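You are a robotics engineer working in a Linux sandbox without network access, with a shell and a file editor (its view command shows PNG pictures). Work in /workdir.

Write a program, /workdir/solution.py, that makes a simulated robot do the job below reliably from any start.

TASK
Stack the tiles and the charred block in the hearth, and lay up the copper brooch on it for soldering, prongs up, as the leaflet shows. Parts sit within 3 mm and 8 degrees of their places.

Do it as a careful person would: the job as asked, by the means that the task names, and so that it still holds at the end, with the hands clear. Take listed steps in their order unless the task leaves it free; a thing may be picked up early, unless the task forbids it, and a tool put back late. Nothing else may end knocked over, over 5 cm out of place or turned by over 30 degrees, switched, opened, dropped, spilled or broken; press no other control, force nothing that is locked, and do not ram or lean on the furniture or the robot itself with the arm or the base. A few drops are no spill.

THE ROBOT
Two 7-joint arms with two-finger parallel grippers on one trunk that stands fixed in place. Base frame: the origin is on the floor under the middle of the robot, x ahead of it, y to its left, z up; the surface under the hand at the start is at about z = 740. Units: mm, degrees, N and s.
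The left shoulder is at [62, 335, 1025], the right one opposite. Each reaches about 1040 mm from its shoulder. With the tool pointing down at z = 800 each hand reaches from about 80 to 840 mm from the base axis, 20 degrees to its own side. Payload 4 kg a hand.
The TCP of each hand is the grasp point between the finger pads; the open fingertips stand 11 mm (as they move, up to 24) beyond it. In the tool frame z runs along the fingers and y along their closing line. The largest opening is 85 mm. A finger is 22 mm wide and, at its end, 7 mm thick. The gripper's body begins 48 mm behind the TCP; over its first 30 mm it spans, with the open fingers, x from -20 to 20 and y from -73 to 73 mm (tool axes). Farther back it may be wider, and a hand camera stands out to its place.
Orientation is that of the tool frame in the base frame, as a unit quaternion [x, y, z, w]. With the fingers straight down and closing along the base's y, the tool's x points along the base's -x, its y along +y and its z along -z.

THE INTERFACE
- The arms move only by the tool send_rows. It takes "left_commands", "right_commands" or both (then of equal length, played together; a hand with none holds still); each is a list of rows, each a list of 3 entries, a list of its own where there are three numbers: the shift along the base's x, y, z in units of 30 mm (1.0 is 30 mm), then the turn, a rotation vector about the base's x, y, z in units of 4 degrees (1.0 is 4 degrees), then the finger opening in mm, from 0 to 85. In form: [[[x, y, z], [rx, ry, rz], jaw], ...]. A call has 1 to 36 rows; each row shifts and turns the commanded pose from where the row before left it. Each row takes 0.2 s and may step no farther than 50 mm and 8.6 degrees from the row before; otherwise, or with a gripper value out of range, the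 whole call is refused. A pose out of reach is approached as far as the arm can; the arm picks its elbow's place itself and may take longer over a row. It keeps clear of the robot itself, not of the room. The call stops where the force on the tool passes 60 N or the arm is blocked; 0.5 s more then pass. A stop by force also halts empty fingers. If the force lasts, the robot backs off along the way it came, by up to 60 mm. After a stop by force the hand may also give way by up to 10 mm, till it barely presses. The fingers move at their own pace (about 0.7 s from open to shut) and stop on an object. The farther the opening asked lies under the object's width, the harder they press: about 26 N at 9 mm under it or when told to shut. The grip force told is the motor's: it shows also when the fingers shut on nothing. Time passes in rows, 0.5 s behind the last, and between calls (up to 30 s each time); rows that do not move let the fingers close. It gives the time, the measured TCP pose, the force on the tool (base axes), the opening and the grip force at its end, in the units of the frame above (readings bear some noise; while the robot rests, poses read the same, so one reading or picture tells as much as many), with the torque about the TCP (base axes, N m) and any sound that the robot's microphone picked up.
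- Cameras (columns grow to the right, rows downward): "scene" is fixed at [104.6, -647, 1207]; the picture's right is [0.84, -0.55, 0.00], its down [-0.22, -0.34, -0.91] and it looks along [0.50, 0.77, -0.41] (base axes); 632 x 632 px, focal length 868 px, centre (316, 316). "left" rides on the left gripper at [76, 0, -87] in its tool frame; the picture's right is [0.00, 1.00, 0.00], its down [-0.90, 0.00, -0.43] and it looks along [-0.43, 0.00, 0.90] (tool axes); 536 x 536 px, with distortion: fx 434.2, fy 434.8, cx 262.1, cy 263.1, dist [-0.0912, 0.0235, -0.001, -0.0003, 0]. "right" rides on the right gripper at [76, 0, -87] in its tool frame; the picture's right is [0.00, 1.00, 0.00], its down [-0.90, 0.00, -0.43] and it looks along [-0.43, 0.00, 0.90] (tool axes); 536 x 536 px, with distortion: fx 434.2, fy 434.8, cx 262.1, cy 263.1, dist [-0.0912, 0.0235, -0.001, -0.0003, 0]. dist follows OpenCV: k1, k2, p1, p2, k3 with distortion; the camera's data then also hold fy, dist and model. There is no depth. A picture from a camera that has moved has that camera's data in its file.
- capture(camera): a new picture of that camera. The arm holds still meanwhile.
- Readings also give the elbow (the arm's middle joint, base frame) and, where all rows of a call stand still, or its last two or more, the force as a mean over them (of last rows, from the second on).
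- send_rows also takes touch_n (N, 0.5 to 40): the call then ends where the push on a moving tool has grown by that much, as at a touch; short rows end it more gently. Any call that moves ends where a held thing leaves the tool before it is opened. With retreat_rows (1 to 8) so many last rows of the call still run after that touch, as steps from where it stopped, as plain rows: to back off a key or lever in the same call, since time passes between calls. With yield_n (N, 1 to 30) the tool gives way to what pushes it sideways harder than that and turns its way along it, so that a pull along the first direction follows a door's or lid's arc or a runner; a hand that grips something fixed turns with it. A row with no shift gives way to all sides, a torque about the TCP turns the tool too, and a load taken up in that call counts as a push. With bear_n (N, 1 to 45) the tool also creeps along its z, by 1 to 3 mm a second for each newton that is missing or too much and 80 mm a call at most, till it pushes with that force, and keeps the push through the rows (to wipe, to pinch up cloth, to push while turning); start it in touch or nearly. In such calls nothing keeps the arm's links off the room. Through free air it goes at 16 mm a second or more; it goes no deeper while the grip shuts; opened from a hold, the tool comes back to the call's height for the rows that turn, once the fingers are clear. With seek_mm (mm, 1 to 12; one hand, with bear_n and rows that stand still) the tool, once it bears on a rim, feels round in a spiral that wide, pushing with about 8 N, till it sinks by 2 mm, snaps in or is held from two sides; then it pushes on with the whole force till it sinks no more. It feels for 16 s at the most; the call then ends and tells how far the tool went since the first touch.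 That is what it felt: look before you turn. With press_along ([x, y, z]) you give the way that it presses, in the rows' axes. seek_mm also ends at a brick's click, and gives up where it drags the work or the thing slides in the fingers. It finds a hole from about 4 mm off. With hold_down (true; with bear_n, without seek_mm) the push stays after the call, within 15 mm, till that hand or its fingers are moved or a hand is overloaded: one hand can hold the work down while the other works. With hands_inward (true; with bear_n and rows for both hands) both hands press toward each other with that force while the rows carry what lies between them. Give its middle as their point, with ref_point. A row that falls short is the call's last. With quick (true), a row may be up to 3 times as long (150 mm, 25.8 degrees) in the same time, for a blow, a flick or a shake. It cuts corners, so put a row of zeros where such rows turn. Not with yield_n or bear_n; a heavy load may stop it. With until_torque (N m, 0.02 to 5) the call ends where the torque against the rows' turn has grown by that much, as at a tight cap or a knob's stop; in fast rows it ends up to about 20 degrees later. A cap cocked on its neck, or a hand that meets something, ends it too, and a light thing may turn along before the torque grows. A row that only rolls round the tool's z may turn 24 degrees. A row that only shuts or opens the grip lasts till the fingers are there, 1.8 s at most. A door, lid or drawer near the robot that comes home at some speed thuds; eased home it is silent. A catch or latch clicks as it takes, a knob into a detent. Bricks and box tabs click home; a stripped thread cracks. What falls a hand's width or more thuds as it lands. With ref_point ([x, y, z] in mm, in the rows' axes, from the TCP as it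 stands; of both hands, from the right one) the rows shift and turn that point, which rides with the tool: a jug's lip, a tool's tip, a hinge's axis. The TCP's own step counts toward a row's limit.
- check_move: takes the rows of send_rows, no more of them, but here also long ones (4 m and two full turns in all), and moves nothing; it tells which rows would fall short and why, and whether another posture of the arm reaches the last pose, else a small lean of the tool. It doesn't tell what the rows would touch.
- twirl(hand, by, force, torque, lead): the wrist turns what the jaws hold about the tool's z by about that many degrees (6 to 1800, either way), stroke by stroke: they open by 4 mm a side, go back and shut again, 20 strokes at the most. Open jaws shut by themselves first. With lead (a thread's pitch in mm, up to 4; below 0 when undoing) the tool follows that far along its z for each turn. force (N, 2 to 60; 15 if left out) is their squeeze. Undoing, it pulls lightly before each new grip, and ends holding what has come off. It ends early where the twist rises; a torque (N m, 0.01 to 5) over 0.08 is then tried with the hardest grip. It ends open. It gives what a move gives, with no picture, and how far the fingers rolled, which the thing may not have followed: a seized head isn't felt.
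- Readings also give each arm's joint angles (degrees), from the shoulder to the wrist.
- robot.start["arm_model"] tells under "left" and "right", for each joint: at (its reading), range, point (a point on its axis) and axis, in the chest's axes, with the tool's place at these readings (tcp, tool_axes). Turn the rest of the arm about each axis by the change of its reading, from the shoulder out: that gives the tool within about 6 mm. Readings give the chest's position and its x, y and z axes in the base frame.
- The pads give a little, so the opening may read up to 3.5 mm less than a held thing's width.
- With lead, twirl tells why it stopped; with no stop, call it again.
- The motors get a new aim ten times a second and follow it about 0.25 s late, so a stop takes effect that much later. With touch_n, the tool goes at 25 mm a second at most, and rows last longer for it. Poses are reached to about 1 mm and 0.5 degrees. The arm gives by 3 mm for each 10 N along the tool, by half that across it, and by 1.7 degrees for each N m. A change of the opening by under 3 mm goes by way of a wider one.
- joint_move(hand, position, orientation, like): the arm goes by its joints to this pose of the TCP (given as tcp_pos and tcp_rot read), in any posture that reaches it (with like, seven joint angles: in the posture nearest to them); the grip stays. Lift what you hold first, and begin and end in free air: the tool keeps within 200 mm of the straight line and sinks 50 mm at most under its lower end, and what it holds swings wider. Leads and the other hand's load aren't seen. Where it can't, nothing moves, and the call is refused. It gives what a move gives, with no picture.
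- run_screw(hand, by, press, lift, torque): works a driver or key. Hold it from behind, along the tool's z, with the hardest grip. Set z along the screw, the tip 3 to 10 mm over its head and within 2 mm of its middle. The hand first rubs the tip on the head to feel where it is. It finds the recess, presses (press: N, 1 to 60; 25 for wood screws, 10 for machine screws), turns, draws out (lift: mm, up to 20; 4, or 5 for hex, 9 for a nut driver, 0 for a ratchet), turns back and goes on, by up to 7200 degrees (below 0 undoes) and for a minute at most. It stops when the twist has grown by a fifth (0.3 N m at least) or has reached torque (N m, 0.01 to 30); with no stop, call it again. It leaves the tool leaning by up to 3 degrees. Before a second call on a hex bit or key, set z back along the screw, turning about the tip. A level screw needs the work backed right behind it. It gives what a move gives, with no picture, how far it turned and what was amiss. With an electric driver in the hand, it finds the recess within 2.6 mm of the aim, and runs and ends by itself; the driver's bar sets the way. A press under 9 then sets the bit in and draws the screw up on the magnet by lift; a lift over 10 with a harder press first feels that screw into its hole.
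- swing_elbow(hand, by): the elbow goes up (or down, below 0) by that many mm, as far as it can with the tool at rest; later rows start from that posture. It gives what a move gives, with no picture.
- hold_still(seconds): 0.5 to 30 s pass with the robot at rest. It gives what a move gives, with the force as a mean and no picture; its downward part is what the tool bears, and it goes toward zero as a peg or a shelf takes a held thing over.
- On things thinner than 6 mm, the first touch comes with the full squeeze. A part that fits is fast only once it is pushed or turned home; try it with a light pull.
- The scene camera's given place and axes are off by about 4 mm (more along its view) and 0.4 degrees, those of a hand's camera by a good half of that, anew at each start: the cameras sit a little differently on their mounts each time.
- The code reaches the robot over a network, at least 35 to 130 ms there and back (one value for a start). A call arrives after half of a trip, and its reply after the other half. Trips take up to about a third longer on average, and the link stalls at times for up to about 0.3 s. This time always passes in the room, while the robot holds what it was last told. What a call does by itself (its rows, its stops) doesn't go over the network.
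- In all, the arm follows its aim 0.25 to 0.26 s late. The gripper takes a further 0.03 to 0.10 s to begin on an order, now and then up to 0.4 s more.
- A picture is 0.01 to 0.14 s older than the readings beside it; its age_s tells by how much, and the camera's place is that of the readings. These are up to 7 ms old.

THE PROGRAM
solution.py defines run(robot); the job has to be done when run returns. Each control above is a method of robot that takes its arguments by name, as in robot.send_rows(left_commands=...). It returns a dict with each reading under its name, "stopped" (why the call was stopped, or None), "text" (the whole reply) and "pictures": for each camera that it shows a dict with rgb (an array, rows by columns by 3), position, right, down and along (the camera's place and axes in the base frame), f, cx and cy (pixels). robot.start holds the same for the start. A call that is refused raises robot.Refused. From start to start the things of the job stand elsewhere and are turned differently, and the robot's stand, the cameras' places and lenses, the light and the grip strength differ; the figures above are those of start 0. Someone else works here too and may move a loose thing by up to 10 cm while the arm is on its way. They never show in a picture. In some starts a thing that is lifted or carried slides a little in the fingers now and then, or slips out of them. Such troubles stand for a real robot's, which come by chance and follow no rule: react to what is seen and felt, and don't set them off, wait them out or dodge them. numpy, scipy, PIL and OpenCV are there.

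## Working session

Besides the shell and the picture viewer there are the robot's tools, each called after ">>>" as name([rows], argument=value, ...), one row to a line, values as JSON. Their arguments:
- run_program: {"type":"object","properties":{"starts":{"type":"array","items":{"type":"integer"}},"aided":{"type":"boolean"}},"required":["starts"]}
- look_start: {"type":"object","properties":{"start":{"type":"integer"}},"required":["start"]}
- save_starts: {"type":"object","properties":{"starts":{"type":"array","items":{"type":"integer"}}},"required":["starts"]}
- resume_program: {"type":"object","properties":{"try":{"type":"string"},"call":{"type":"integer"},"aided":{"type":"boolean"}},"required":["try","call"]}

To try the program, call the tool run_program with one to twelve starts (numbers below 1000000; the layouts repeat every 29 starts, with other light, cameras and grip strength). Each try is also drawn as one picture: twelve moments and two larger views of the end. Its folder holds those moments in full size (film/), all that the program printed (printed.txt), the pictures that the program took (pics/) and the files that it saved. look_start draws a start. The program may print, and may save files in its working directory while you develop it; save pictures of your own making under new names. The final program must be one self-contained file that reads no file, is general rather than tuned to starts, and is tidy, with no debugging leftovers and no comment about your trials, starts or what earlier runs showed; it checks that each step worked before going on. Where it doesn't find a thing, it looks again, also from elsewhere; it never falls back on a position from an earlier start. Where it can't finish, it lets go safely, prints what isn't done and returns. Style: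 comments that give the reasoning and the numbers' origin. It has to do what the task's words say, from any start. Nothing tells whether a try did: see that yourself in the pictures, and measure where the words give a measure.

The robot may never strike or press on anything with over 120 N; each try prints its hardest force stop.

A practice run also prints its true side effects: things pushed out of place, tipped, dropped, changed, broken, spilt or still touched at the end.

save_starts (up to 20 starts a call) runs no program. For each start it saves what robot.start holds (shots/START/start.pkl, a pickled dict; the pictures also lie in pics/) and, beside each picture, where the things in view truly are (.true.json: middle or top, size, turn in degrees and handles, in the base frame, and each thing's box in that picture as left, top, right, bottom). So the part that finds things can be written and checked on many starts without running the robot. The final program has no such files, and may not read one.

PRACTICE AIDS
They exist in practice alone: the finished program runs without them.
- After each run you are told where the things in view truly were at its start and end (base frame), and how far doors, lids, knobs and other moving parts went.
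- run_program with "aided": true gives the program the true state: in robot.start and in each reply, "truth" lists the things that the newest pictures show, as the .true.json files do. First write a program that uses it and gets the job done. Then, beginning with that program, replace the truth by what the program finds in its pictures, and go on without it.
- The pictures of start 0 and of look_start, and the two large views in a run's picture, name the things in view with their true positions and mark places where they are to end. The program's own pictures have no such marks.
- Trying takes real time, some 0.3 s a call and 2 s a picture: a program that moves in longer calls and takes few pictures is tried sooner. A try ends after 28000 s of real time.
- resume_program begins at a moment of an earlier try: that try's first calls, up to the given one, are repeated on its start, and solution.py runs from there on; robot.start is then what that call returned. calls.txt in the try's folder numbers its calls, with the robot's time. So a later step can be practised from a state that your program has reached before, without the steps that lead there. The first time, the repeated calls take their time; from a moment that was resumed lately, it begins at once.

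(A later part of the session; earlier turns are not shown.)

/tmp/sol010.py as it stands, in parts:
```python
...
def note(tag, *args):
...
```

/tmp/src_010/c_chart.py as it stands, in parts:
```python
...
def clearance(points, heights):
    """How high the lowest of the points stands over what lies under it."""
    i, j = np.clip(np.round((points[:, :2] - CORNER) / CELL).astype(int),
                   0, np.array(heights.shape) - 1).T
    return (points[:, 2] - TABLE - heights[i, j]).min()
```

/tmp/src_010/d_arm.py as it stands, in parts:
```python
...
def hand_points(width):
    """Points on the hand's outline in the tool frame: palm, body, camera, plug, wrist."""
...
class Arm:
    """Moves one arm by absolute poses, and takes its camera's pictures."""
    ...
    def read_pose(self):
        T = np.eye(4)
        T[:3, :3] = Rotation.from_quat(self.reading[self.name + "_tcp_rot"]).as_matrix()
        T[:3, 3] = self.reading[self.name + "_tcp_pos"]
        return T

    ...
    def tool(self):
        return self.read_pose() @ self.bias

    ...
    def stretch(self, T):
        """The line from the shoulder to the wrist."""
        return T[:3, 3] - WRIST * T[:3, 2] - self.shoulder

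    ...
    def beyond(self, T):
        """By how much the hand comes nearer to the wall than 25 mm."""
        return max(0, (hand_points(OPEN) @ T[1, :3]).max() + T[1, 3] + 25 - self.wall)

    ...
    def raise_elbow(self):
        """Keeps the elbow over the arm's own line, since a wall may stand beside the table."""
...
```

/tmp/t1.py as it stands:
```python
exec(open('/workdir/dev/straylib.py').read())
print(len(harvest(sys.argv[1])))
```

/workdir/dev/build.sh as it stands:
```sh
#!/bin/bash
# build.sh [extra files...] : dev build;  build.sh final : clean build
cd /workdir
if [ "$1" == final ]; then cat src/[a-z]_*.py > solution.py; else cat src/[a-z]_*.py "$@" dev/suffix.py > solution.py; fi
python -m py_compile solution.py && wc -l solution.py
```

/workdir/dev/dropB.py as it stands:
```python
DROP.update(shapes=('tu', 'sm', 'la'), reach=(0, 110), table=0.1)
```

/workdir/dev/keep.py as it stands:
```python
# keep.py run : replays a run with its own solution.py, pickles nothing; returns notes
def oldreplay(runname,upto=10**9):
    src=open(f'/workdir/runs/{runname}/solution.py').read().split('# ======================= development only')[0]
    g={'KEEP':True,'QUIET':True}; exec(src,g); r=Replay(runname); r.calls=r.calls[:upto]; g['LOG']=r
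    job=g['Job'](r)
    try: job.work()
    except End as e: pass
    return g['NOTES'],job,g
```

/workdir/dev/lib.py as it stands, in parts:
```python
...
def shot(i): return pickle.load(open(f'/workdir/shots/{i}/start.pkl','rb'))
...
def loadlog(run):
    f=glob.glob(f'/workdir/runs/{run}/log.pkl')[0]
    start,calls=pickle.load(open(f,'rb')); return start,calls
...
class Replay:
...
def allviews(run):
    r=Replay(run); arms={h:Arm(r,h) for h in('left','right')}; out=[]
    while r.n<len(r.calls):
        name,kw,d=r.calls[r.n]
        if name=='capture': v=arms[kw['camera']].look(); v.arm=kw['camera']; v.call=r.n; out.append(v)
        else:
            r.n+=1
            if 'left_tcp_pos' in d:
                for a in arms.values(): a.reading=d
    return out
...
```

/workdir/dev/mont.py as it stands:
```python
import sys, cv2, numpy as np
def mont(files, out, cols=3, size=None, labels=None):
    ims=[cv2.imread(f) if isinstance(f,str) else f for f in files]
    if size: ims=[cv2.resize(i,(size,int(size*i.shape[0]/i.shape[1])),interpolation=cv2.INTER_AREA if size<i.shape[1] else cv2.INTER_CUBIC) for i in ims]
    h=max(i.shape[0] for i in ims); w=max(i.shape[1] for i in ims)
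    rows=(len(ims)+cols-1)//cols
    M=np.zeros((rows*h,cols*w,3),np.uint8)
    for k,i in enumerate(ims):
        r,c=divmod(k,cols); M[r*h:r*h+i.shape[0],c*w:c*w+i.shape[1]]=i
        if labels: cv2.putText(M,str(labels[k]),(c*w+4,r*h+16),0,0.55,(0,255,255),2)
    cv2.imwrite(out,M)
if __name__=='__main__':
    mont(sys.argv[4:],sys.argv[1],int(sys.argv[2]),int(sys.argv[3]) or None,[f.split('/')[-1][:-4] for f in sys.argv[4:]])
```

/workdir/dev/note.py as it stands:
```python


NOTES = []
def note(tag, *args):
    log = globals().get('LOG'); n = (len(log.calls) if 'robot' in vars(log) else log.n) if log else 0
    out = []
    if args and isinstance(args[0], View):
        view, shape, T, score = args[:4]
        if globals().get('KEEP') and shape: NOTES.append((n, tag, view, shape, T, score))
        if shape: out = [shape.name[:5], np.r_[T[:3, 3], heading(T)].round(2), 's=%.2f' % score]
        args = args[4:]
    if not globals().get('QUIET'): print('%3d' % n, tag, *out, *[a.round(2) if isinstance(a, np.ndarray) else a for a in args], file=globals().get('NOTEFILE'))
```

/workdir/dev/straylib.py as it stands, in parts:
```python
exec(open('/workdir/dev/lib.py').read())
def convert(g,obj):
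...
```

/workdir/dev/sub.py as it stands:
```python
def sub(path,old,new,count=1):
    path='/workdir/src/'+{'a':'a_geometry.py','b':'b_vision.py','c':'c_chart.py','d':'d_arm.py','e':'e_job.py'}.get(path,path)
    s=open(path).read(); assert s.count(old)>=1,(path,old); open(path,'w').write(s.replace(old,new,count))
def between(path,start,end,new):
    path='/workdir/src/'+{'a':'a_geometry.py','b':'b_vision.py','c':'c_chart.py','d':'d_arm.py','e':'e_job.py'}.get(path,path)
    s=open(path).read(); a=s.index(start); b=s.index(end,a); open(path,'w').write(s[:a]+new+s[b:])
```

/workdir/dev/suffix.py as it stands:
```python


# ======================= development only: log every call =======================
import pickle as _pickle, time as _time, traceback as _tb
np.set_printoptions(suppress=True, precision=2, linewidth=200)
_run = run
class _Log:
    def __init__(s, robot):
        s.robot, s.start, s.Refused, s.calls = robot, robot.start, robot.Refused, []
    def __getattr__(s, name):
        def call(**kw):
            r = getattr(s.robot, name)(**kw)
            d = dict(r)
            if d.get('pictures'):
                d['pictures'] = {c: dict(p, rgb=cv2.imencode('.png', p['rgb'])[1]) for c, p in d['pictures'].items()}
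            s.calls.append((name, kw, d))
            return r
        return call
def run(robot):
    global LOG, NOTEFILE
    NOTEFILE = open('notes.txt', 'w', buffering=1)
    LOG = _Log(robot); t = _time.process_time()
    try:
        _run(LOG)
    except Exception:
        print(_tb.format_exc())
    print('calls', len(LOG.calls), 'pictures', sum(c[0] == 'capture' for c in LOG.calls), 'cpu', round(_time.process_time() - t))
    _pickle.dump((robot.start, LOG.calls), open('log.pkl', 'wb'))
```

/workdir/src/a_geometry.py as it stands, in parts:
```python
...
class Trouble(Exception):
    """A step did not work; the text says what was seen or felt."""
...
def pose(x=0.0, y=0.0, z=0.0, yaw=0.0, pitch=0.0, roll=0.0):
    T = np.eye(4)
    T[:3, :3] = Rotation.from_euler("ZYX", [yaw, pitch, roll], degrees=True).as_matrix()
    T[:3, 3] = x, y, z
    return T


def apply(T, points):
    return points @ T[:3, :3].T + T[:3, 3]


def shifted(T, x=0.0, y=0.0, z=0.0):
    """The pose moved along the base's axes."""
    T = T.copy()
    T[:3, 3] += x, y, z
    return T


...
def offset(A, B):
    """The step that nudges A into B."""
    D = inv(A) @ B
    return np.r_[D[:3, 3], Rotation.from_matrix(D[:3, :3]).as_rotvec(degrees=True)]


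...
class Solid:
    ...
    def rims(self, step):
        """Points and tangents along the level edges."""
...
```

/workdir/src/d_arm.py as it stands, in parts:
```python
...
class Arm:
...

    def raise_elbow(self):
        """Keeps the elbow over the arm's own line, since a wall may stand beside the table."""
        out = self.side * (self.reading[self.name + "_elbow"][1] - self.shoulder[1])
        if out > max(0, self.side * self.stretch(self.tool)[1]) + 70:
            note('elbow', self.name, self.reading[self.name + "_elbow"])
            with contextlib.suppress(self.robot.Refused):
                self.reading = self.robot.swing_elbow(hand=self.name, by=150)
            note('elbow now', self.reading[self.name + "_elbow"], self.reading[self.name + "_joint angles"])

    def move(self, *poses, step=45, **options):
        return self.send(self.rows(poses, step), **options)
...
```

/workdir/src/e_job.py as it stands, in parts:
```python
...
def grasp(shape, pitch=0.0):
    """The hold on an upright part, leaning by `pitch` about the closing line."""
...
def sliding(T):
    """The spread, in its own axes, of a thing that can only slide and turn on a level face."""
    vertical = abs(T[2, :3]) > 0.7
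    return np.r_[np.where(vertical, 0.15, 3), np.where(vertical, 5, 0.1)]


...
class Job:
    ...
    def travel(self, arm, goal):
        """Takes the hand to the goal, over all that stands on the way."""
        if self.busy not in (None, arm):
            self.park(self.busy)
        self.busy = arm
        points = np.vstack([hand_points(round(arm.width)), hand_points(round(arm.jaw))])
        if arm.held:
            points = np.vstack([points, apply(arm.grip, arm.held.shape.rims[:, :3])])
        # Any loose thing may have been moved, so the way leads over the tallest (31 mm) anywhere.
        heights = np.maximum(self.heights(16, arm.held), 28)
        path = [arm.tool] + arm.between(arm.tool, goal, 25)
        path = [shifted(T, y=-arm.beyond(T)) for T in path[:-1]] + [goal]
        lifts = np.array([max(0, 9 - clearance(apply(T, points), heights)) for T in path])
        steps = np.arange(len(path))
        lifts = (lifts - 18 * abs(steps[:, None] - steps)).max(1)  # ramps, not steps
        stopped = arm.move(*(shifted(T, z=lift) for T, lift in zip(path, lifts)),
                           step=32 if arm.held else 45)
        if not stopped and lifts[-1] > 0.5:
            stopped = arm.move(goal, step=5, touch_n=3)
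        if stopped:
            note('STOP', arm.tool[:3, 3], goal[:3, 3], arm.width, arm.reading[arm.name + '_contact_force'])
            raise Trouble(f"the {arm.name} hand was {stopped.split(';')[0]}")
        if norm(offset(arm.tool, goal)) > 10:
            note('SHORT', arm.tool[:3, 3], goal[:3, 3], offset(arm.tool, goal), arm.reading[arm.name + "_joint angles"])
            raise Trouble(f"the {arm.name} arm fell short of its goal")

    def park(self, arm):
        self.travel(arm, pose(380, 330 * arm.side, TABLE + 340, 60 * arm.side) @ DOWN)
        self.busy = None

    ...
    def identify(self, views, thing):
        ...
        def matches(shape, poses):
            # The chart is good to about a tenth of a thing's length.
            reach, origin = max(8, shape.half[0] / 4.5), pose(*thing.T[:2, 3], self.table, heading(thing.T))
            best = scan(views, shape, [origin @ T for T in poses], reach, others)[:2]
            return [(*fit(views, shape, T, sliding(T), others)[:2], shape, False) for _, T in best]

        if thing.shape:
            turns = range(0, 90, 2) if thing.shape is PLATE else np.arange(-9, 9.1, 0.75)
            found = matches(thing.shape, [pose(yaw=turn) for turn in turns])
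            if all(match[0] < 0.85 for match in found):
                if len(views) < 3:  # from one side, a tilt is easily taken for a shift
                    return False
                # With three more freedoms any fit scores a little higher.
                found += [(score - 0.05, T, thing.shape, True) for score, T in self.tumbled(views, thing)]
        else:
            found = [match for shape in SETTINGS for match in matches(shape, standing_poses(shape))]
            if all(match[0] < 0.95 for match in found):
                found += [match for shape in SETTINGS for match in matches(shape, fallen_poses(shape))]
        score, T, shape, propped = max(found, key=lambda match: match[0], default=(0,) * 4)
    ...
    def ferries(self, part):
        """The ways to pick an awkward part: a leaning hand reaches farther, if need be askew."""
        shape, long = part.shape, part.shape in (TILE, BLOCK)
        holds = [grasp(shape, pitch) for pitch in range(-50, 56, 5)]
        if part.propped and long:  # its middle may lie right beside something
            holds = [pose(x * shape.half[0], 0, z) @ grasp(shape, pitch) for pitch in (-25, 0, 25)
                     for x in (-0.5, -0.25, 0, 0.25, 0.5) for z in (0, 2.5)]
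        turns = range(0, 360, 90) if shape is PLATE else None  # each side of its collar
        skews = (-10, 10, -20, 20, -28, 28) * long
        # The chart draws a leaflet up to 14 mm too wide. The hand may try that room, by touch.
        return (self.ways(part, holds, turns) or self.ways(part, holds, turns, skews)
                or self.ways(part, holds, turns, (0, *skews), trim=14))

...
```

>>> run_program(starts=[4,6,7])

```text
start 4: the program ran to its end; ended at 655 s after 358 calls; force stops 0; side effects: none; picture: runs/012_start4/film.png
truly, at the start (base frame, mm): clay hearth tile middle [459.0, 222.0, 747.0], turned 41.0 degrees; clay hearth tile middle [472.0, 396.0, 747.0], turned 7.0 degrees; pinned charred block middle [617.0, 472.0, 755.0], turned -91.0 degrees; brooch back plate middle [722.0, 72.0, 745.0], turned 146.0 degrees; round tube setting middle [604.0, -186.0, 747.0], turned 167.0 degrees; small prong setting middle [557.0, 259.0, 749.0], turned -98.0 degrees; round tube setting middle [588.0, -141.0, 747.0], turned -43.0 degrees; small prong setting middle [729.0, 177.0, 749.0], turned 32.0 degrees; round tube setting middle [812.0, -160.0, 747.0], turned 136.0 degrees; small prong setting middle [601.0, -219.0, 749.0], turned -32.0 degrees; round tube setting middle [377.0, 33.0, 747.0], turned -38.0 degrees; small prong setting middle [611.0, -36.0, 749.0], turned -131.0 degrees; large prong setting middle [493.0, -84.0, 753.0], turned -72.0 degrees; link plate middle [520.0, -295.0, 744.0], turned -96.0 degrees; link plate middle [605.0, -286.0, 744.0], turned -85.0 degrees; long pendant plate middle [562.0, -384.0, 745.0], turned -86.0 degrees
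truly, at the end (base frame, mm): clay hearth tile middle [610.0, 152.0, 751.0], turned 90.0 degrees; clay hearth tile middle [610.0, 86.0, 751.0], turned -90.0 degrees; pinned charred block middle [611.0, 119.0, 774.0], turned -90.0 degrees; brooch back plate middle [611.0, 119.0, 788.0], turned 90.0 degrees; round tube setting middle [604.0, -186.0, 747.0], turned 167.0 degrees; small prong setting middle [557.0, 259.0, 749.0], turned -98.0 degrees; small prong setting middle [729.0, 177.0, 749.0], turned 32.0 degrees; round tube setting middle [812.0, -160.0, 747.0], turned 136.0 degrees; small prong setting middle [601.0, -219.0, 749.0], turned -32.0 degrees; small prong setting middle [611.0, -36.0, 749.0], turned -131.0 degrees; large prong setting middle [493.0, -84.0, 753.0], turned -72.0 degrees; brooch leaflet middle [887.0, 120.0, 873.0], turned -90.0 degrees; link plate middle [520.0, -295.0, 744.0], turned -96.0 degrees; long pendant plate middle [562.0, -384.0, 745.0], turned -86.0 degrees; link plate middle [605.0, -286.0, 744.0], turned -85.0 degrees; right end plate middle [675.0, -357.0, 745.0], turned -93.0 degrees
Looking again, since the tile is no longer where it was.
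Looking again, since test drop.
Looking again, since test drop.
Looking again, since test drop.
Looking again, since test drop.
Not done: nothing
calls 358 pictures 120 cpu 148

start 6: the program ran to its end; ended at 31 s after 26 calls; force stops 0; side effects: none; picture: runs/012_start6/film.png
truly, at the start (base frame, mm): clay hearth tile middle [412.0, 332.0, 747.0], turned -36.0 degrees; clay hearth tile middle [679.0, 400.0, 747.0], turned 117.0 degrees; pinned charred block middle [635.0, 280.0, 755.0], turned 161.0 degrees; brooch back plate middle [717.0, -45.0, 745.0], turned 36.0 degrees; round tube setting middle [456.0, 190.0, 747.0], turned -32.0 degrees; small prong setting middle [562.0, -104.0, 749.0], turned -167.0 degrees; round tube setting middle [732.0, 120.0, 747.0], turned -114.0 degrees; small prong setting middle [493.0, 27.0, 749.0], turned 10.0 degrees; round tube setting middle [579.0, -162.0, 747.0], turned -3.0 degrees; small prong setting middle [722.0, 38.0, 749.0], turned 169.0 degrees; round tube setting middle [363.0, -66.0, 747.0], turned 175.0 degrees; small prong setting middle [780.0, -153.0, 749.0], turned 167.0 degrees; large prong setting middle [481.0, -56.0, 753.0], turned 32.0 degrees; link plate middle [520.0, -345.0, 744.0], turned -96.0 degrees; link plate middle [605.0, -336.0, 744.0], turned -85.0 degrees; long pendant plate middle [562.0, -434.0, 745.0], turned -86.0 degrees
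truly, at the end (base frame, mm): clay hearth tile middle [412.0, 332.0, 747.0], turned -36.0 degrees; clay hearth tile middle [679.0, 400.0, 747.0], turned 117.0 degrees; pinned charred block middle [635.0, 280.0, 755.0], turned 161.0 degrees; brooch back plate middle [717.0, -45.0, 745.0], turned 36.0 degrees; round tube setting middle [456.0, 190.0, 747.0], turned -32.0 degrees; small prong setting middle [562.0, -104.0, 749.0], turned -167.0 degrees; round tube setting middle [732.0, 120.0, 747.0], turned -114.0 degrees; small prong setting middle [493.0, 27.0, 749.0], turned 10.0 degrees; round tube setting middle [579.0, -162.0, 747.0], turned -3.0 degrees; small prong setting middle [722.0, 38.0, 749.0], turned 169.0 degrees; round tube setting middle [363.0, -66.0, 747.0], turned 175.0 degrees; small prong setting middle [780.0, -153.0, 749.0], turned 167.0 degrees; large prong setting middle [481.0, -56.0, 753.0], turned 32.0 degrees; link plate middle [520.0, -345.0, 744.0], turned -96.0 degrees; link plate middle [605.0, -336.0, 744.0], turned -85.0 degrees; long pendant plate middle [562.0, -434.0, 745.0], turned -86.0 degrees
Looking again, since the left arm fell short of its goal.
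Looking again, since the left arm fell short of its goal.
Looking again, since the left arm fell short of its goal.
Looking again, since the left arm fell short of its goal.
Looking again, since the left arm fell short of its goal.
Not done: tile, tile, block, back plate
calls 26 pictures 5 cpu 0

start 7: the program ran to its end; ended at 468 s after 267 calls; force stops 0; side effects: none; picture: runs/012_start7/film.png
truly, at the start (base frame, mm): clay hearth tile middle [493.0, 261.0, 747.0], turned 109.0 degrees; clay hearth tile middle [551.0, 435.0, 747.0], turned 30.0 degrees; pinned charred block middle [681.0, 312.0, 755.0], turned -64.0 degrees; brooch back plate middle [731.0, -82.0, 745.0], turned -162.0 degrees; round tube setting middle [693.0, 17.0, 747.0], turned -63.0 degrees; small prong setting middle [658.0, -281.0, 749.0], turned 48.0 degrees; round tube setting middle [575.0, -82.0, 747.0], turned 36.0 degrees; small prong setting middle [507.0, -66.0, 749.0], turned -65.0 degrees; round tube setting middle [692.0, -241.0, 747.0], turned 10.0 degrees; small prong setting middle [740.0, 135.0, 749.0], turned 152.0 degrees; round tube setting middle [507.0, 17.0, 747.0], turned -51.0 degrees; small prong setting middle [698.0, -284.0, 749.0], turned -108.0 degrees; large prong setting middle [589.0, -166.0, 753.0], turned -117.0 degrees; link plate middle [520.0, -345.0, 744.0], turned -96.0 degrees; link plate middle [605.0, -336.0, 744.0], turned -85.0 degrees; long pendant plate middle [562.0, -434.0, 745.0], turned -86.0 degrees
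truly, at the end (base frame, mm): clay hearth tile middle [610.0, 36.0, 751.0], turned -90.0 degrees; clay hearth tile middle [593.0, 196.0, 750.0], turned 75.0 degrees; pinned charred block middle [681.0, 312.0, 755.0], turned -64.0 degrees; brooch back plate middle [731.0, -82.0, 745.0], turned -162.0 degrees; round tube setting middle [693.0, 17.0, 747.0], turned -63.0 degrees; small prong setting middle [658.0, -281.0, 749.0], turned 48.0 degrees; round tube setting middle [575.0, -82.0, 747.0], turned 36.0 degrees; small prong setting middle [507.0, -66.0, 749.0], turned -65.0 degrees; round tube setting middle [692.0, -241.0, 747.0], turned 10.0 degrees; small prong setting middle [740.0, 135.0, 749.0], turned 152.0 degrees; round tube setting middle [507.0, 17.0, 747.0], turned -51.0 degrees; small prong setting middle [698.0, -284.0, 749.0], turned -108.0 degrees; large prong setting middle [589.0, -166.0, 753.0], turned -117.0 degrees; link plate middle [520.0, -345.0, 744.0], turned -96.0 degrees; long pendant plate middle [562.0, -434.0, 745.0], turned -86.0 degrees; brooch leaflet middle [895.0, 63.0, 873.0], turned -90.0 degrees
Looking again, since test drop.
Looking again, since the tile is no longer where it was.
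Looking again, since test drop.
Looking again, since neither hand can get at the tile.
Looking again, since neither hand can get at the tile.
Looking again, since neither hand can get at the tile.
Looking again, since neither hand can get at the tile.
Not done: tile, block, back plate
calls 267 pictures 93 cpu 81
```

```bash
cd /workdir; cat runs/012_start6/notes.txt | cut -c1-220; python - <<'E'
exec(open('/workdir/dev/lib.py').read())
s,c=loadlog('012_start6')
print(s['left_tcp_pos'],s['left_joint angles'],s['left_elbow'])
for n,kw,d in c[:9]: print(n,len(kw.get('left_commands',[])),d.get('left_tcp_pos'),d.get('left_joint angles'),d.get('left_elbow'),d['text'][:200].replace('\n',' | ') if n!='capture' else '')
print([ (j['range']) for j in s['arm_model']['left']['joints']] if 'joints' in s['arm_model']['left'] else s['arm_model']['left'].keys())
E
grep -B6 TROUBLE runs/012_start[47]/notes.txt | cut -d- -f2- | cut -c1-170 | grep -v "survey\|wall" | head -70
```

```text
  3 SHORT [ 569.75  112.99 1059.24] [ 600.  110. 1060.] [-29.4   -7.68  -0.99   0.16  -0.42  -0.99] [52.0, 60.0, 104.8, 56.8, -70.3, 117.6, -175.4]
  3 TROUBLE the left arm fell short of its goal
  8 SHORT [ 569.33  156.97 1058.45] [ 600.  155. 1060.] [-28.81 -10.68  -1.75   0.19  -0.33  -0.84] [50.0, 60.1, 106.8, 61.5, -68.8, 117.5, -175.5]
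  8 TROUBLE the left arm fell short of its goal
 13 SHORT [ 572.95   82.45 1058.43] [ 600.   80. 1060.] [-26.84  -4.24  -1.44  -0.25   0.23  -1.2 ] [52.9, 60.3, 103.7, 53.3, -72.2, 117.3, -175.4]
 13 TROUBLE the left arm fell short of its goal
 18 SHORT [ 570.12  112.09 1059.25] [ 600.  110. 1060.] [-29.19  -6.71  -0.8    0.13  -0.08  -1.05] [52.2, 60.1, 105.0, 57.0, -70.4, 117.4, -175.2]
 18 TROUBLE the left arm fell short of its goal
 23 SHORT [ 569.28  156.18 1058.65] [ 600.  155. 1060.] [-29.12  -9.84  -1.45   0.34  -0.09  -1.02] [50.1, 60.0, 106.7, 61.4, -68.6, 117.4, -175.5]
 23 TROUBLE the left arm fell short of its goal
[515.0, 357.6, 1053.3] [20.9, 22.3, 37.1, 81.0, -13.5, 81.1, -163.7] [215.0, 277.7, 1414.9]
send_rows 12 [429.6, 108.9, 1060.4] [80.2, 40.0, 93.6, 85.7, -40.2, 95.4, -175.0] [121.7, 61.6, 1341.3] t: 3.0 | left_tcp_pos: [429.6, 108.9, 1060.4] | left_tcp_rot: [-0.041, 0.999, -0.001, 0.003] | left_contact_force: [0.5, -0.6, 1.0] | left_ft_torque: [-0.01, 0.02, 0.03] | left_width: 85.0 | left_grip_force: 0.1 | 
capture 0 None None None 
send_rows 8 [570.0, 113.2, 1059.4] [52.0, 60.0, 104.8, 56.8, -70.3, 117.6, -175.4] [296.5, 47.9, 1229.1] t: 5.1 | left_tcp_pos: [570.0, 113.2, 1059.4] | left_tcp_rot: [-0.079, 0.997, 0.001, -0.003] | left_contact_force: [-0.1, -0.3, -0.3] | left_ft_torque: [0.01, 0.0, -0.01] | left_width: 85.0 | left_grip_force: 0.0
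send_rows 2 [570.1, 113.0, 1060.3] [52.0, 59.9, 104.7, 56.8, -70.2, 117.6, -175.4] [297.6, 49.4, 1230.8] t: 6.0 | left_tcp_pos: [570.1, 113.0, 1060.3] | left_tcp_rot: [-0.078, 0.997, 0.0, -0.003] | left_contact_force: [-0.2, -0.2, -0.6] | left_mean force: [-0.1, -0.19, 0.16] | left_ft_torque: [0.0, 0.03, -0.01] | le
send_rows 4 [568.6, 114.2, 1065.8] [52.2, 59.3, 105.0, 57.0, -70.0, 117.5, -175.2] [293.9, 49.2, 1233.8] t: 6.8 | left_tcp_pos: [568.6, 114.2, 1065.8] | left_tcp_rot: [-0.078, 0.997, -0.002, 0.002] | left_contact_force: [-0.3, 0.8, 0.5] | left_ft_torque: [0.02, -0.01, 0.01] | left_width: 85.0 | left_grip_force: 0.1 | 
send_rows 7 [429.7, 152.6, 1059.3] [74.6, 52.2, 112.1, 89.5, -50.3, 107.4, -163.3] [161.1, 12.0, 1278.8] t: 8.8 | left_tcp_pos: [429.7, 152.6, 1059.3] | left_tcp_rot: [-0.108, 0.994, 0.0, 0.003] | left_contact_force: [0.0, 0.5, 0.7] | left_ft_torque: [0.01, -0.03, 0.02] | left_width: 85.0 | left_grip_force: 0.0 | left
capture 0 None None None 
send_rows 8 [569.2, 156.7, 1058.5] [50.0, 60.1, 106.8, 61.5, -68.8, 117.5, -175.5] [306.5, 54.5, 1227.8] t: 10.9 | left_tcp_pos: [569.2, 156.7, 1058.5] | left_tcp_rot: [-0.145, 0.989, 0.001, -0.003] | left_contact_force: [-0.1, 0.5, -0.4] | left_ft_torque: [0.0, 0.01, -0.02] | left_width: 85.0 | left_grip_force: 0.0
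send_rows 2 [568.8, 156.2, 1058.9] [50.2, 60.0, 106.8, 61.7, -68.8, 117.4, -175.4] [302.9, 55.7, 1232.5] t: 11.9 | left_tcp_pos: [568.8, 156.2, 1058.9] | left_tcp_rot: [-0.145, 0.99, 0.0, -0.001] | left_contact_force: [-0.3, 0.4, -0.1] | left_mean force: [0.04, 0.03, -0.1] | left_ft_torque: [0.03, 0.0, 0.0] | left_w
dict_keys(['at', 'range', 'point', 'axis', 'slides', 'tcp', 'tool_axes'])
 52 calib heart [609.22 119.66 740.81  90.  ] s=1.11
 52 calibrated [ -1.02   1.76   1.1    0.14  -0.13   0.03   0.5    0.47  -1.48  -0.03  -0.24  -0.11 609.71 119.66 740.56  89.96] rms 0.74
 55 REVIEW left
 57 identify tile [458.14 222.06 740.51 131.09] s=1.04 [('til', 1.04)]  
 57 PICK tile left [458.14 222.06] 0 lean 0 0
 61 remeasure tile [458.01 221.52 740.55 129.14] s=0.08 [-0.31  0.46  0.04 -0.01 -0.   -1.96]
runs/012_start4/notes.txt: 61 TROUBLE the tile is no longer where it was
-
 88 PICK tile left [488.94 275.89] 0 lean 0 0
 92 remeasure tile [488.6  275.86 740.36 138.39] s=1.11 [ 0.24  0.25 -0.15 -0.01  0.01 -0.08]
 93 at depth [-0.21 -0.79 -0.35  0.18 -0.03  0.09] False
 94 closed 50.2 26.0 [0.4, 0.7, -0.1]
 95 remeasure tile [489.16 276.31 739.99 138.26] s=1.10 [-0.12  0.01 -0.36 -0.03  0.41 -0.04]
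 95 TESTDROP tile 39
runs/012_start4/notes.txt: 97 TROUBLE test drop
-
162 PICK tile left [471.58 396.34] 180 lean 0 0
166 remeasure tile [471.28 396.19 740.37 -83.15] s=0.97 [ 0.11 -0.32 -0.07 -0.    0.07  0.02]
167 at depth [-0.33 -0.11 -0.49  0.06 -0.06  0.24] False
168 closed 50.0 26.7 [-0.3, -0.1, 1.4]
169 remeasure tile [471.41 395.75 740.25 -83.24] s=0.98 [ 0.45 -0.02 -0.12  0.05  0.23  0.02]
169 TESTDROP tile 7
runs/012_start4/notes.txt:173 TROUBLE test drop
-
235 PICK block left [616.73 471.88] 180 lean 0 0
237 remeasure block [616.88 471.78 740.89 -91.33] s=0.97 [ 0.1   0.15  0.32 -0.01 -0.06  0.04]
238 at depth [-0.06  0.62  0.83 -0.04  0.06  0.16] False
239 closed 58.0 26.3 [-0.2, 0.7, 0.1]
240 remeasure block [617.39 471.6  741.09 -91.41] s=0.93 [ 0.17 -0.    0.2  -0.01  0.04 -0.03]
240 TESTDROP block 7
runs/012_start4/notes.txt:241 TROUBLE test drop
-
309 remeasure back  [721.21  72.25 740.14 145.62] s=1.00 [ 0.12 -0.14 -0.21 -0.02  0.04 -0.01]
310 at depth [0.58 0.14 0.22 0.22 0.16 0.32] False
311 closed 21.1 24.0 [0.0, -0.3, 0.1]
312 remeasure back  [721.63  73.19 740.25 145.3 ] s=1.02 [ 0.19  0.01  0.11 -0.07  0.02 -0.08]
312 TESTDROP back plate 89
313 SHORT [700.83  80.82 804.83] [610.05 119.61 842.96] [ -96.39  -20.23  -38.71    0.24   -0.14 -101.37] [34.8, 70.3, 50.5, 40.9, -47.4, 82.0, 7.2]
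runs/012_start4/notes.txt:313 TROUBLE test drop
-
 56 PICK tile left [492.69 261.87] 180 lean 0 0
 60 remeasure tile [ 491.96  261.82  739.96 -160.66] s=1.03 [ 0.71 -0.19 -0.2   0.01  0.09  0.17]
 61 at depth [ 1.27  0.25 -0.47 -0.17 -0.1  -0.08] False
 62 closed 50.1 32.3 [-0.7, -1.2, 1.4]
 63 remeasure tile [ 492.36  260.88  739.94 -160.56] s=1.07 [-0.06  0.13 -0.02  0.1   0.1   0.11]
 63 TESTDROP tile 48
runs/012_start7/notes.txt: 65 TROUBLE test drop
-
 70 stray [573.27 176.49 740.32] 9.246112823486328 [131.48  60.05]
 97 identify tile [564.93 170.29 754.9   12.73] s=0.78 [('til', 0.41), ('til', 0.78), ('til', 0.57), ('til', 0.28), ('til', 0.48)] TILT 37 PROPPED
 97 PICK tile left [564.93 170.29] 180 lean 37 0
100 remeasure tile [ 564.72  169.9   755.16 -165.09] s=-0.07 [0.29 0.42 0.01 1.38 1.31 1.75]
runs/012_start7/notes.txt:100 TROUBLE the tile is no longer where it was
-
152 PICK tile left [550.88 435.61] 0 lean 0 0
155 remeasure tile [550.92 436.35 740.05 119.77] s=1.11 [ 0.62 -0.4  -0.15 -0.    0.08  0.03]
156 at depth [-0.3   0.54 -0.9   0.18 -0.08  0.  ] False
157 closed 49.6 32.3 [1.0, -0.8, 1.7]
158 remeasure tile [550.03 436.97 739.84 119.81] s=1.09 [ 0.98  0.16 -0.2   0.07  0.23  0.02]
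158 TESTDROP tile 48
runs/012_start7/notes.txt:160 TROUBLE test drop
166 strays [7700]
166 stray [599.42 195.23 740.32] 168.11134338378906 [ 71.79 120.52]
186 identify tile [594.   197.33 740.28 165.44] s=0.85 [('til', 0.85)]  
runs/012_start7/notes.txt:186 TROUBLE neither hand can get at the tile
190 strays [7472]
190 stray [599.07 195.15 740.32] 168.2317123413086 [ 71.22 119.11]
213 identify tile [593.21 197.3  740.28 165.45] s=0.86 [('til', 0.86)]  
runs/012_start7/notes.txt:213 TROUBLE neither hand can get at the tile
239 identify tile [593.59 197.31 740.29 165.46] s=0.86 [('til', 0.86)]  
```

```bash
cd /workdir; cat > /tmp/t4.py <<'E'
exec(open('/workdir/dev/lib.py').read())
def swivel(arm):
    line=arm.stretch(arm.read_pose()); line/=norm(line); e=np.array(arm.reading[arm.name+'_elbow'])-arm.shoulder
    side=np.cross((0,0,1),line); side/=norm(side); up=np.cross(line,side)
    return arm.side*np.degrees(np.arctan2(e@side,e@up)), e@side*arm.side
for run in sorted(glob.glob('runs/010_*'))+['runs/012_start6']:
    r=Replay(run[5:]); arms=[Arm(r,h) for h in('left','right')]; out={a.name:[] for a in arms}; sw=[]
    for n,kw,d in r.calls:
        if n=='capture': continue
        for a in arms:
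            if a.name+'_commands' in kw or kw.get('hand')==a.name:
                a.reading=d; out[a.name].append((*swivel(a),d[a.name+'_joint angles'][5]))
                if n=='swing_elbow': sw.append((round(out[a.name][-2][0]),round(out[a.name][-1][0])))
    print(run[5:],*[(k[0],np.percentile(np.array(v)[:,0],[0,10,50,90,100]).round(),np.max(np.abs(np.array(v)[:,2]))) for k,v in out.items() if v],len(sw),sw[:6])
for i in range(29):
    class R: start=shot(i)
    print(i,[round(swivel(Arm(R,h))[0]) for h in('left','right')],end='; ')
E
timeout 500 python /tmp/t4.py | sed 's/np.float64//g; s/array//g'
```

```text
010_start1 ('l', ([-51., -20.,  -1.,  26.,  62.]), (98.4)) ('r', ([-34., -19.,   9.,  27.,  44.]), (99.3)) 5 [(28, 13), (37, 18), (38, 6), (62, 17), (25, 13)]
010_start18 ('l', ([-24., -21.,   1.,  17.,  46.]), (99.5)) ('r', ([-40., -20.,  -4.,  23.,  44.]), (101.4)) 3 [(40, 10), (31, 11), (34, 11)]
010_start19 ('l', ([-40., -26.,  -4.,  14.,  41.]), (97.0)) ('r', ([-27.,  -5.,  10.,  24.,  47.]), (100.7)) 6 [(42, 13), (27, 4), (41, 9), (20, 0), (16, 12), (17, 13)]
010_start2 ('l', ([-44., -32.,  -4.,  13.,  41.]), (96.9)) ('r', ([-27., -16.,   5.,  22.,  42.]), (98.6)) 2 [(37, 18), (41, 8)]
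010_start22 ('l', ([-49., -13.,   5.,  18.,  41.]), (95.8)) ('r', ([-30.,   0.,  11.,  26.,  33.]), (96.1)) 2 [(41, 11), (21, 11)]
010_start28 ('l', ([-41., -38., -19.,   2.,  34.]), (94.7)) ('r', ([-41., -15.,   0.,  18.,  53.]), (103.0)) 4 [(49, 17), (39, 18), (28, 17), (34, 9)]
010_start3 ('l', ([-37., -22., -12.,   7.,  47.]), (100.8)) ('r', ([-29.,  -6.,   0.,  13.,  34.]), (95.8)) 2 [(40, 13), (37, 8)]
010_start5 ('l', ([-35., -19.,   9.,  24.,  36.]), (96.7)) ('r', ([-25., -12.,   0.,  19.,  48.]), (100.9)) 4 [(42, 14), (36, 12), (23, 16), (36, 5)]
010_start8 ('l', ([-38., -14.,  -8.,   7.,  36.]), (95.3)) ('r', ([-27.,  -8.,  12.,  25.,  31.]), (97.2)) 1 [(36, 11)]
010_start9 ('l', ([-34., -32., -13.,   9.,  31.]), (94.3)) ('r', ([-38., -34., -15.,  -0.,  48.]), (100.7)) 5 [(44, 17), (37, 14), (23, 11), (31, 9), (19, 13)]
012_start6 ('l', ([-91., -91., -90., -80., -58.]), (117.9)) 0 []
0 [10, 47]; 1 [20, 41]; 2 [22, 27]; 3 [42, 22]; 4 [18, 35]; 5 [18, 42]; 6 [-16, 26]; 7 [22, 28]; 8 [10, 17]; 9 [9, 43]; 10 [13, 30]; 11 [14, -44]; 12 [18, 41]; 13 [57, 22]; 14 [12, 51]; 15 [23, 45]; 16 [9, 43]; 17 [11, 45]; 18 [38, 25]; 19 [22, 41]; 20 [18, 38]; 21 [19, 47]; 22 [20, 15]; 23 [11, 23]; 24 [16, 30]; 25 [13, 31]; 26 [10, 17]; 27 [27, 28]; 28 [11, 49]; 
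```

```bash
cd /workdir; grep -h "stray\|identify.*PROPPED\|TESTDROP\|REVIEW" runs/012_start[47]/notes.txt | cut -c1-190 | head -40
cat > /tmp/ed.py <<'E'
exec(open('/workdir/dev/sub.py').read())
between('d','    def raise_elbow','            note(','''    def raise_elbow(self):
        """Keeps the elbow over the arm's own line.

        Outward a wall may stand beside the table; far inward the wrist runs into its stops.
        """
        elbow, line = self.reading[self.name + "_elbow"] - self.shoulder, self.stretch(self.tool)
        out = self.side * elbow[1] - max(0, self.side * line[1])
        inward = self.side * np.cross(elbow, line)[2] / norm(line[:2])
        if out > 70 or inward > 150:
''')
between('e','        points = np.vstack([hand_points(round(arm.width))','    def park','''        points = np.vstack([hand_points(round(arm.width)), hand_points(round(arm.jaw))])
        if arm.held:
            points = np.vstack([points, apply(arm.grip, arm.held.shape.rims[:, :3])])
        # Any loose thing may have been moved, so the way leads over the tallest (31 mm) anywhere.
        heights = np.maximum(self.heights(16, arm.held), 28)
        for _ in range(2):  # an arm that fell short may get there once its elbow is raised
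            path = [arm.tool] + arm.between(arm.tool, goal, 25)
            path = [shifted(T, y=-arm.beyond(T)) for T in path[:-1]] + [goal]
            lifts = np.array([max(0, 9 - clearance(apply(T, points), heights)) for T in path])
            steps = np.arange(len(path))
            lifts = (lifts - 18 * abs(steps[:, None] - steps)).max(1)  # ramps, not steps
            stopped = arm.move(*(shifted(T, z=lift) for T, lift in zip(path, lifts)),
                               step=32 if arm.held else 45)
            if not stopped and lifts[-1] > 0.5:
                stopped = arm.move(goal, step=5, touch_n=3)
            if stopped:
                note('STOP', arm.tool[:3, 3], goal[:3, 3], arm.width, arm.reading[arm.name + '_contact_force'])
                raise Trouble(f"the {arm.name} hand was {stopped.split(';')[0]}")
            if norm(offset(arm.tool, goal)) < 10:
                return
            note('SHORT', arm.tool[:3, 3], goal[:3, 3], offset(arm.tool, goal), arm.reading[arm.name + "_joint angles"])
        raise Trouble(f"the {arm.name} arm fell short of its goal")

''')
between('e','        if part.propped and long:','        turns = range(0, 360, 90) if','''        if long:  # its middle may lie right beside something, its edge on the hearth's floor
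            holds += [pose(x * shape.half[0], 0, z) @ grasp(shape, pitch) for pitch in (-25, 0, 25)
                      for x in (-0.7, -0.5, -0.25, 0, 0.25, 0.5, 0.7) for z in (0, 2.5)]
''')
sub('e','''            if all(match[0] < 0.85 for match in found):
''','''            if thing.propped or all(match[0] < 0.85 for match in found):
''')
sub('e','sliding(T), others)[:2], shape, False)','sliding(T), others)[:2], shape, thing.propped)')
E
python /tmp/ed.py
cat >> dev/drop.py <<'E'
_travel = Job.travel
def _travel_once(self, arm, goal):
    if 'rows' in vars(arm):   # the drop's own carry
        move = arm.move
        def once(*a, **k):
            move(*a, **k); raise Trouble('test drop')
        arm.move = once
        try: _travel(self, arm, goal)
        finally: del arm.move
    return _travel(self, arm, goal)
Job.travel = _travel_once
E
(timeout 570 python /tmp/t1.py 012_start4 &  timeout 570 python /tmp/t1.py 012_start7; wait) | tail -3
```

```text
 55 REVIEW left
 66 strays []
 95 TESTDROP tile 39
101 strays [6784]
101 stray [560.8  189.4  745.13] 143.13010025024414 [ 73.6 113.2]
130 identify tile [560.63 181.81 758.52 140.46] s=0.91 [('til', 0.24), ('til', 0.91), ('til', 0.51), ('til', 0.91), ('til', 0.91)] TILT 27 PROPPED
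160 REVIEW left
169 TESTDROP tile 7
177 strays [5508]
177 stray [589.   123.   749.46] 14.03624439239502 [114.96  58.69]
204 identify tile [588.2  122.58 757.96  13.9 ] s=0.93 [('til', 0.38), ('til', 0.93), ('til', 0.93), ('til', 0.92), ('til', 0.93)] TILT 15 PROPPED
233 REVIEW left
240 TESTDROP block 7
246 strays [11580]
246 stray [615.04 171.86 749.54] 89.10482788085938 [180.73  76.65]
274 identify block [610.12 164.12 765.48  89.94] s=0.87 [('blo', 0.34), ('blo', 0.87), ('blo', 0.52), ('blo', 0.87), ('blo', 0.42)] TILT 4 PROPPED
303 REVIEW left
312 TESTDROP back plate 89
317 strays []
357 REVIEW left
 54 REVIEW left
 63 TESTDROP tile 48
 70 strays [6552]
 70 stray [573.27 176.49 740.32] 9.246112823486328 [131.48  60.05]
 97 identify tile [564.93 170.29 754.9   12.73] s=0.78 [('til', 0.41), ('til', 0.78), ('til', 0.57), ('til', 0.28), ('til', 0.48)] TILT 37 PROPPED
105 strays []
150 REVIEW left
158 TESTDROP tile 48
166 strays [7700]
166 stray [599.42 195.23 740.32] 168.11134338378906 [ 71.79 120.52]
190 strays [7472]
190 stray [599.07 195.15 740.32] 168.2317123413086 [ 71.22 119.11]
244 strays [7636]
244 stray [599.32 195.25 740.32] 168.11134338378906 [ 71.79 120.31]
Looking again, since test drop.
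Not done: nothing
5
```

```bash
cd /workdir; dev/build.sh dev/note.py dev/drop.py dev/dropB.py
```

```text
1588 solution.py
```

>>> run_program(starts=[6,10,11])

```text
start 6: the program ran to its end; ended at 61 s after 57 calls; force stops 0; side effects: none; picture: runs/013_start6/film.png
truly, at the start (base frame, mm): clay hearth tile middle [412.0, 332.0, 747.0], turned -36.0 degrees; clay hearth tile middle [679.0, 400.0, 747.0], turned 117.0 degrees; pinned charred block middle [635.0, 280.0, 755.0], turned 161.0 degrees; brooch back plate middle [717.0, -45.0, 745.0], turned 36.0 degrees; round tube setting middle [456.0, 190.0, 747.0], turned -32.0 degrees; small prong setting middle [562.0, -104.0, 749.0], turned -167.0 degrees; round tube setting middle [732.0, 120.0, 747.0], turned -114.0 degrees; small prong setting middle [493.0, 27.0, 749.0], turned 10.0 degrees; round tube setting middle [579.0, -162.0, 747.0], turned -3.0 degrees; small prong setting middle [722.0, 38.0, 749.0], turned 169.0 degrees; round tube setting middle [363.0, -66.0, 747.0], turned 175.0 degrees; small prong setting middle [780.0, -153.0, 749.0], turned 167.0 degrees; large prong setting middle [481.0, -56.0, 753.0], turned 32.0 degrees; link plate middle [520.0, -345.0, 744.0], turned -96.0 degrees; link plate middle [605.0, -336.0, 744.0], turned -85.0 degrees; long pendant plate middle [562.0, -434.0, 745.0], turned -86.0 degrees
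truly, at the end (base frame, mm): clay hearth tile middle [412.0, 332.0, 747.0], turned -36.0 degrees; clay hearth tile middle [679.0, 400.0, 747.0], turned 117.0 degrees; pinned charred block middle [635.0, 280.0, 755.0], turned 161.0 degrees; brooch back plate middle [717.0, -45.0, 745.0], turned 36.0 degrees; round tube setting middle [456.0, 190.0, 747.0], turned -32.0 degrees; small prong setting middle [562.0, -104.0, 749.0], turned -167.0 degrees; round tube setting middle [732.0, 120.0, 747.0], turned -114.0 degrees; small prong setting middle [493.0, 27.0, 749.0], turned 10.0 degrees; round tube setting middle [579.0, -162.0, 747.0], turned -3.0 degrees; round tube setting middle [363.0, -66.0, 747.0], turned 175.0 degrees; small prong setting middle [780.0, -153.0, 749.0], turned 167.0 degrees; large prong setting middle [481.0, -56.0, 753.0], turned 32.0 degrees; link plate middle [520.0, -345.0, 744.0], turned -96.0 degrees; link plate middle [605.0, -336.0, 744.0], turned -85.0 degrees; long pendant plate middle [562.0, -434.0, 745.0], turned -86.0 degrees; right end plate middle [675.0, -407.0, 745.0], turned -93.0 degrees
Looking again, since the left arm fell short of its goal.
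Looking again, since the left arm fell short of its goal.
Looking again, since the left arm fell short of its goal.
Looking again, since the left arm fell short of its goal.
Looking again, since the left arm fell short of its goal.
Not done: tile, tile, block, back plate, tube setting, tube setting, tube setting, tube setting, small prong setting, small prong setting, small prong setting, small prong setting, large prong setting
calls 57 pictures 5 cpu 0

start 10: the program ran to its end; ended at 1570 s after 975 calls; force stops 0; side effects: none; picture: runs/013_start10/film.png
truly, at the start (base frame, mm): clay hearth tile middle [444.0, -21.0, 747.0], turned 156.0 degrees; clay hearth tile middle [409.0, 122.0, 747.0], turned 31.0 degrees; pinned charred block middle [604.0, 163.0, 755.0], turned -26.0 degrees; brooch back plate middle [682.0, -196.0, 745.0], turned -18.0 degrees; round tube setting middle [742.0, -121.0, 747.0], turned -104.0 degrees; small prong setting middle [711.0, 98.0, 749.0], turned -172.0 degrees; round tube setting middle [729.0, 37.0, 747.0], turned 9.0 degrees; small prong setting middle [534.0, -236.0, 749.0], turned 152.0 degrees; round tube setting middle [543.0, -364.0, 747.0], turned 4.0 degrees; small prong setting middle [584.0, -184.0, 749.0], turned -64.0 degrees; round tube setting middle [602.0, -241.0, 747.0], turned 129.0 degrees; small prong setting middle [748.0, -337.0, 749.0], turned 34.0 degrees; large prong setting middle [725.0, -47.0, 753.0], turned 28.0 degrees; link plate middle [520.0, -445.0, 744.0], turned -96.0 degrees; link plate middle [605.0, -436.0, 744.0], turned -85.0 degrees; long pendant plate middle [562.0, -534.0, 745.0], turned -86.0 degrees
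truly, at the end (base frame, mm): clay hearth tile middle [610.0, 3.0, 751.0], turned 90.0 degrees; clay hearth tile middle [609.0, -63.0, 751.0], turned 90.0 degrees; pinned charred block middle [611.0, -29.0, 774.0], turned -90.0 degrees; brooch back plate middle [610.0, -29.0, 788.0], turned -92.0 degrees; round tube setting middle [787.0, -78.0, 746.0], turned -34.0 degrees; small prong setting middle [710.0, 27.0, 746.0], turned -174.0 degrees; round tube setting middle [639.0, -18.0, 792.0], turned -57.0 degrees; small prong setting middle [623.0, -1.0, 793.0], turned 155.0 degrees; round tube setting middle [600.0, 0.0, 792.0], turned -31.0 degrees; small prong setting middle [598.0, -57.0, 793.0], turned 66.0 degrees; round tube setting middle [582.0, -39.0, 792.0], turned 97.0 degrees; small prong setting middle [583.0, -16.0, 793.0], turned -24.0 degrees; large prong setting middle [725.0, -47.0, 753.0], turned 28.0 degrees; brooch leaflet middle [891.0, -15.0, 873.0], turned -89.0 degrees; link plate middle [605.0, -436.0, 744.0], turned -85.0 degrees
Looking again, since the block is no longer where it was.
Looking again, since test drop.
Looking again, since test drop.
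Looking again, since test drop.
Looking again, since the fingers shut to 3.3 mm on the tube setting.
Looking again, since the fingers shut to 2.7 mm on the tube setting.
Looking again, since neither hand can get at the tube setting.
Looking again, since the fingers shut to 2.5 mm on the tube setting.
Looking again, since test drop.
Looking again, since test drop.
Looking again, since the fingers shut to 3.4 mm on the small prong setting.
Looking again, since the fingers shut to 2.5 mm on the small prong setting.
Looking again, since test drop.
Looking again, since test drop.
Looking again, since no small prong setting was found.
Looking again, since the fingers shut to 1.7 mm on the small prong setting.
Looking again, since the fingers shut to 3.2 mm on the small prong setting.
Looking again, since no small prong setting was found.
Looking again, since the fingers shut to 1.7 mm on the small prong setting.
Not done: small prong setting, large prong setting
calls 975 pictures 343 cpu 185

start 11: the program ran to its end; ended at 70 s after 66 calls; force stops 0; side effects: none; picture: runs/013_start11/film.png
truly, at the start (base frame, mm): clay hearth tile middle [406.0, -23.0, 747.0], turned 106.0 degrees; clay hearth tile middle [587.0, 166.0, 747.0], turned 14.0 degrees; pinned charred block middle [712.0, 245.0, 755.0], turned -82.0 degrees; brooch back plate middle [625.0, -220.0, 745.0], turned -175.0 degrees; round tube setting middle [422.0, -293.0, 747.0], turned 38.0 degrees; small prong setting middle [527.0, -194.0, 749.0], turned -135.0 degrees; round tube setting middle [710.0, -106.0, 747.0], turned 135.0 degrees; small prong setting middle [440.0, -233.0, 749.0], turned 146.0 degrees; round tube setting middle [686.0, -345.0, 747.0],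 turned -162.0 degrees; small prong setting middle [542.0, -337.0, 749.0], turned -80.0 degrees; round tube setting middle [498.0, -242.0, 747.0], turned -66.0 degrees; small prong setting middle [821.0, -278.0, 749.0], turned 109.0 degrees; large prong setting middle [727.0, 16.0, 753.0], turned 81.0 degrees; link plate middle [520.0, -445.0, 744.0], turned -96.0 degrees; link plate middle [605.0, -436.0, 744.0], turned -85.0 degrees; long pendant plate middle [562.0, -534.0, 745.0], turned -86.0 degrees
truly, at the end (base frame, mm): clay hearth tile middle [406.0, -23.0, 747.0], turned 106.0 degrees; clay hearth tile middle [587.0, 166.0, 747.0], turned 14.0 degrees; pinned charred block middle [712.0, 245.0, 755.0], turned -82.0 degrees; brooch back plate middle [625.0, -220.0, 745.0], turned -175.0 degrees; round tube setting middle [422.0, -293.0, 747.0], turned 38.0 degrees; small prong setting middle [527.0, -194.0, 749.0], turned -135.0 degrees; round tube setting middle [710.0, -106.0, 747.0], turned 135.0 degrees; small prong setting middle [440.0, -233.0, 749.0], turned 146.0 degrees; round tube setting middle [686.0, -345.0, 747.0], turned -162.0 degrees; small prong setting middle [542.0, -337.0, 749.0], turned -80.0 degrees; round tube setting middle [498.0, -242.0, 747.0], turned -66.0 degrees; small prong setting middle [821.0, -278.0, 749.0], turned 109.0 degrees; large prong setting middle [727.0, 16.0, 753.0], turned 81.0 degrees; link plate middle [605.0, -436.0, 744.0], turned -85.0 degrees; brooch leaflet middle [882.0, 31.0, 873.0], turned -92.0 degrees; link plate middle [520.0, -445.0, 744.0], turned -96.0 degrees
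Looking again, since the right arm fell short of its goal.
Looking again, since the right arm fell short of its goal.
Looking again, since the right arm fell short of its goal.
Looking again, since the right arm fell short of its goal.
Looking again, since the right arm fell short of its goal.
Not done: tile, tile, block, back plate, tube setting, tube setting, tube setting, tube setting, small prong setting, small prong setting, small prong setting, small prong setting, large prong setting
calls 66 pictures 9 cpu 1
```

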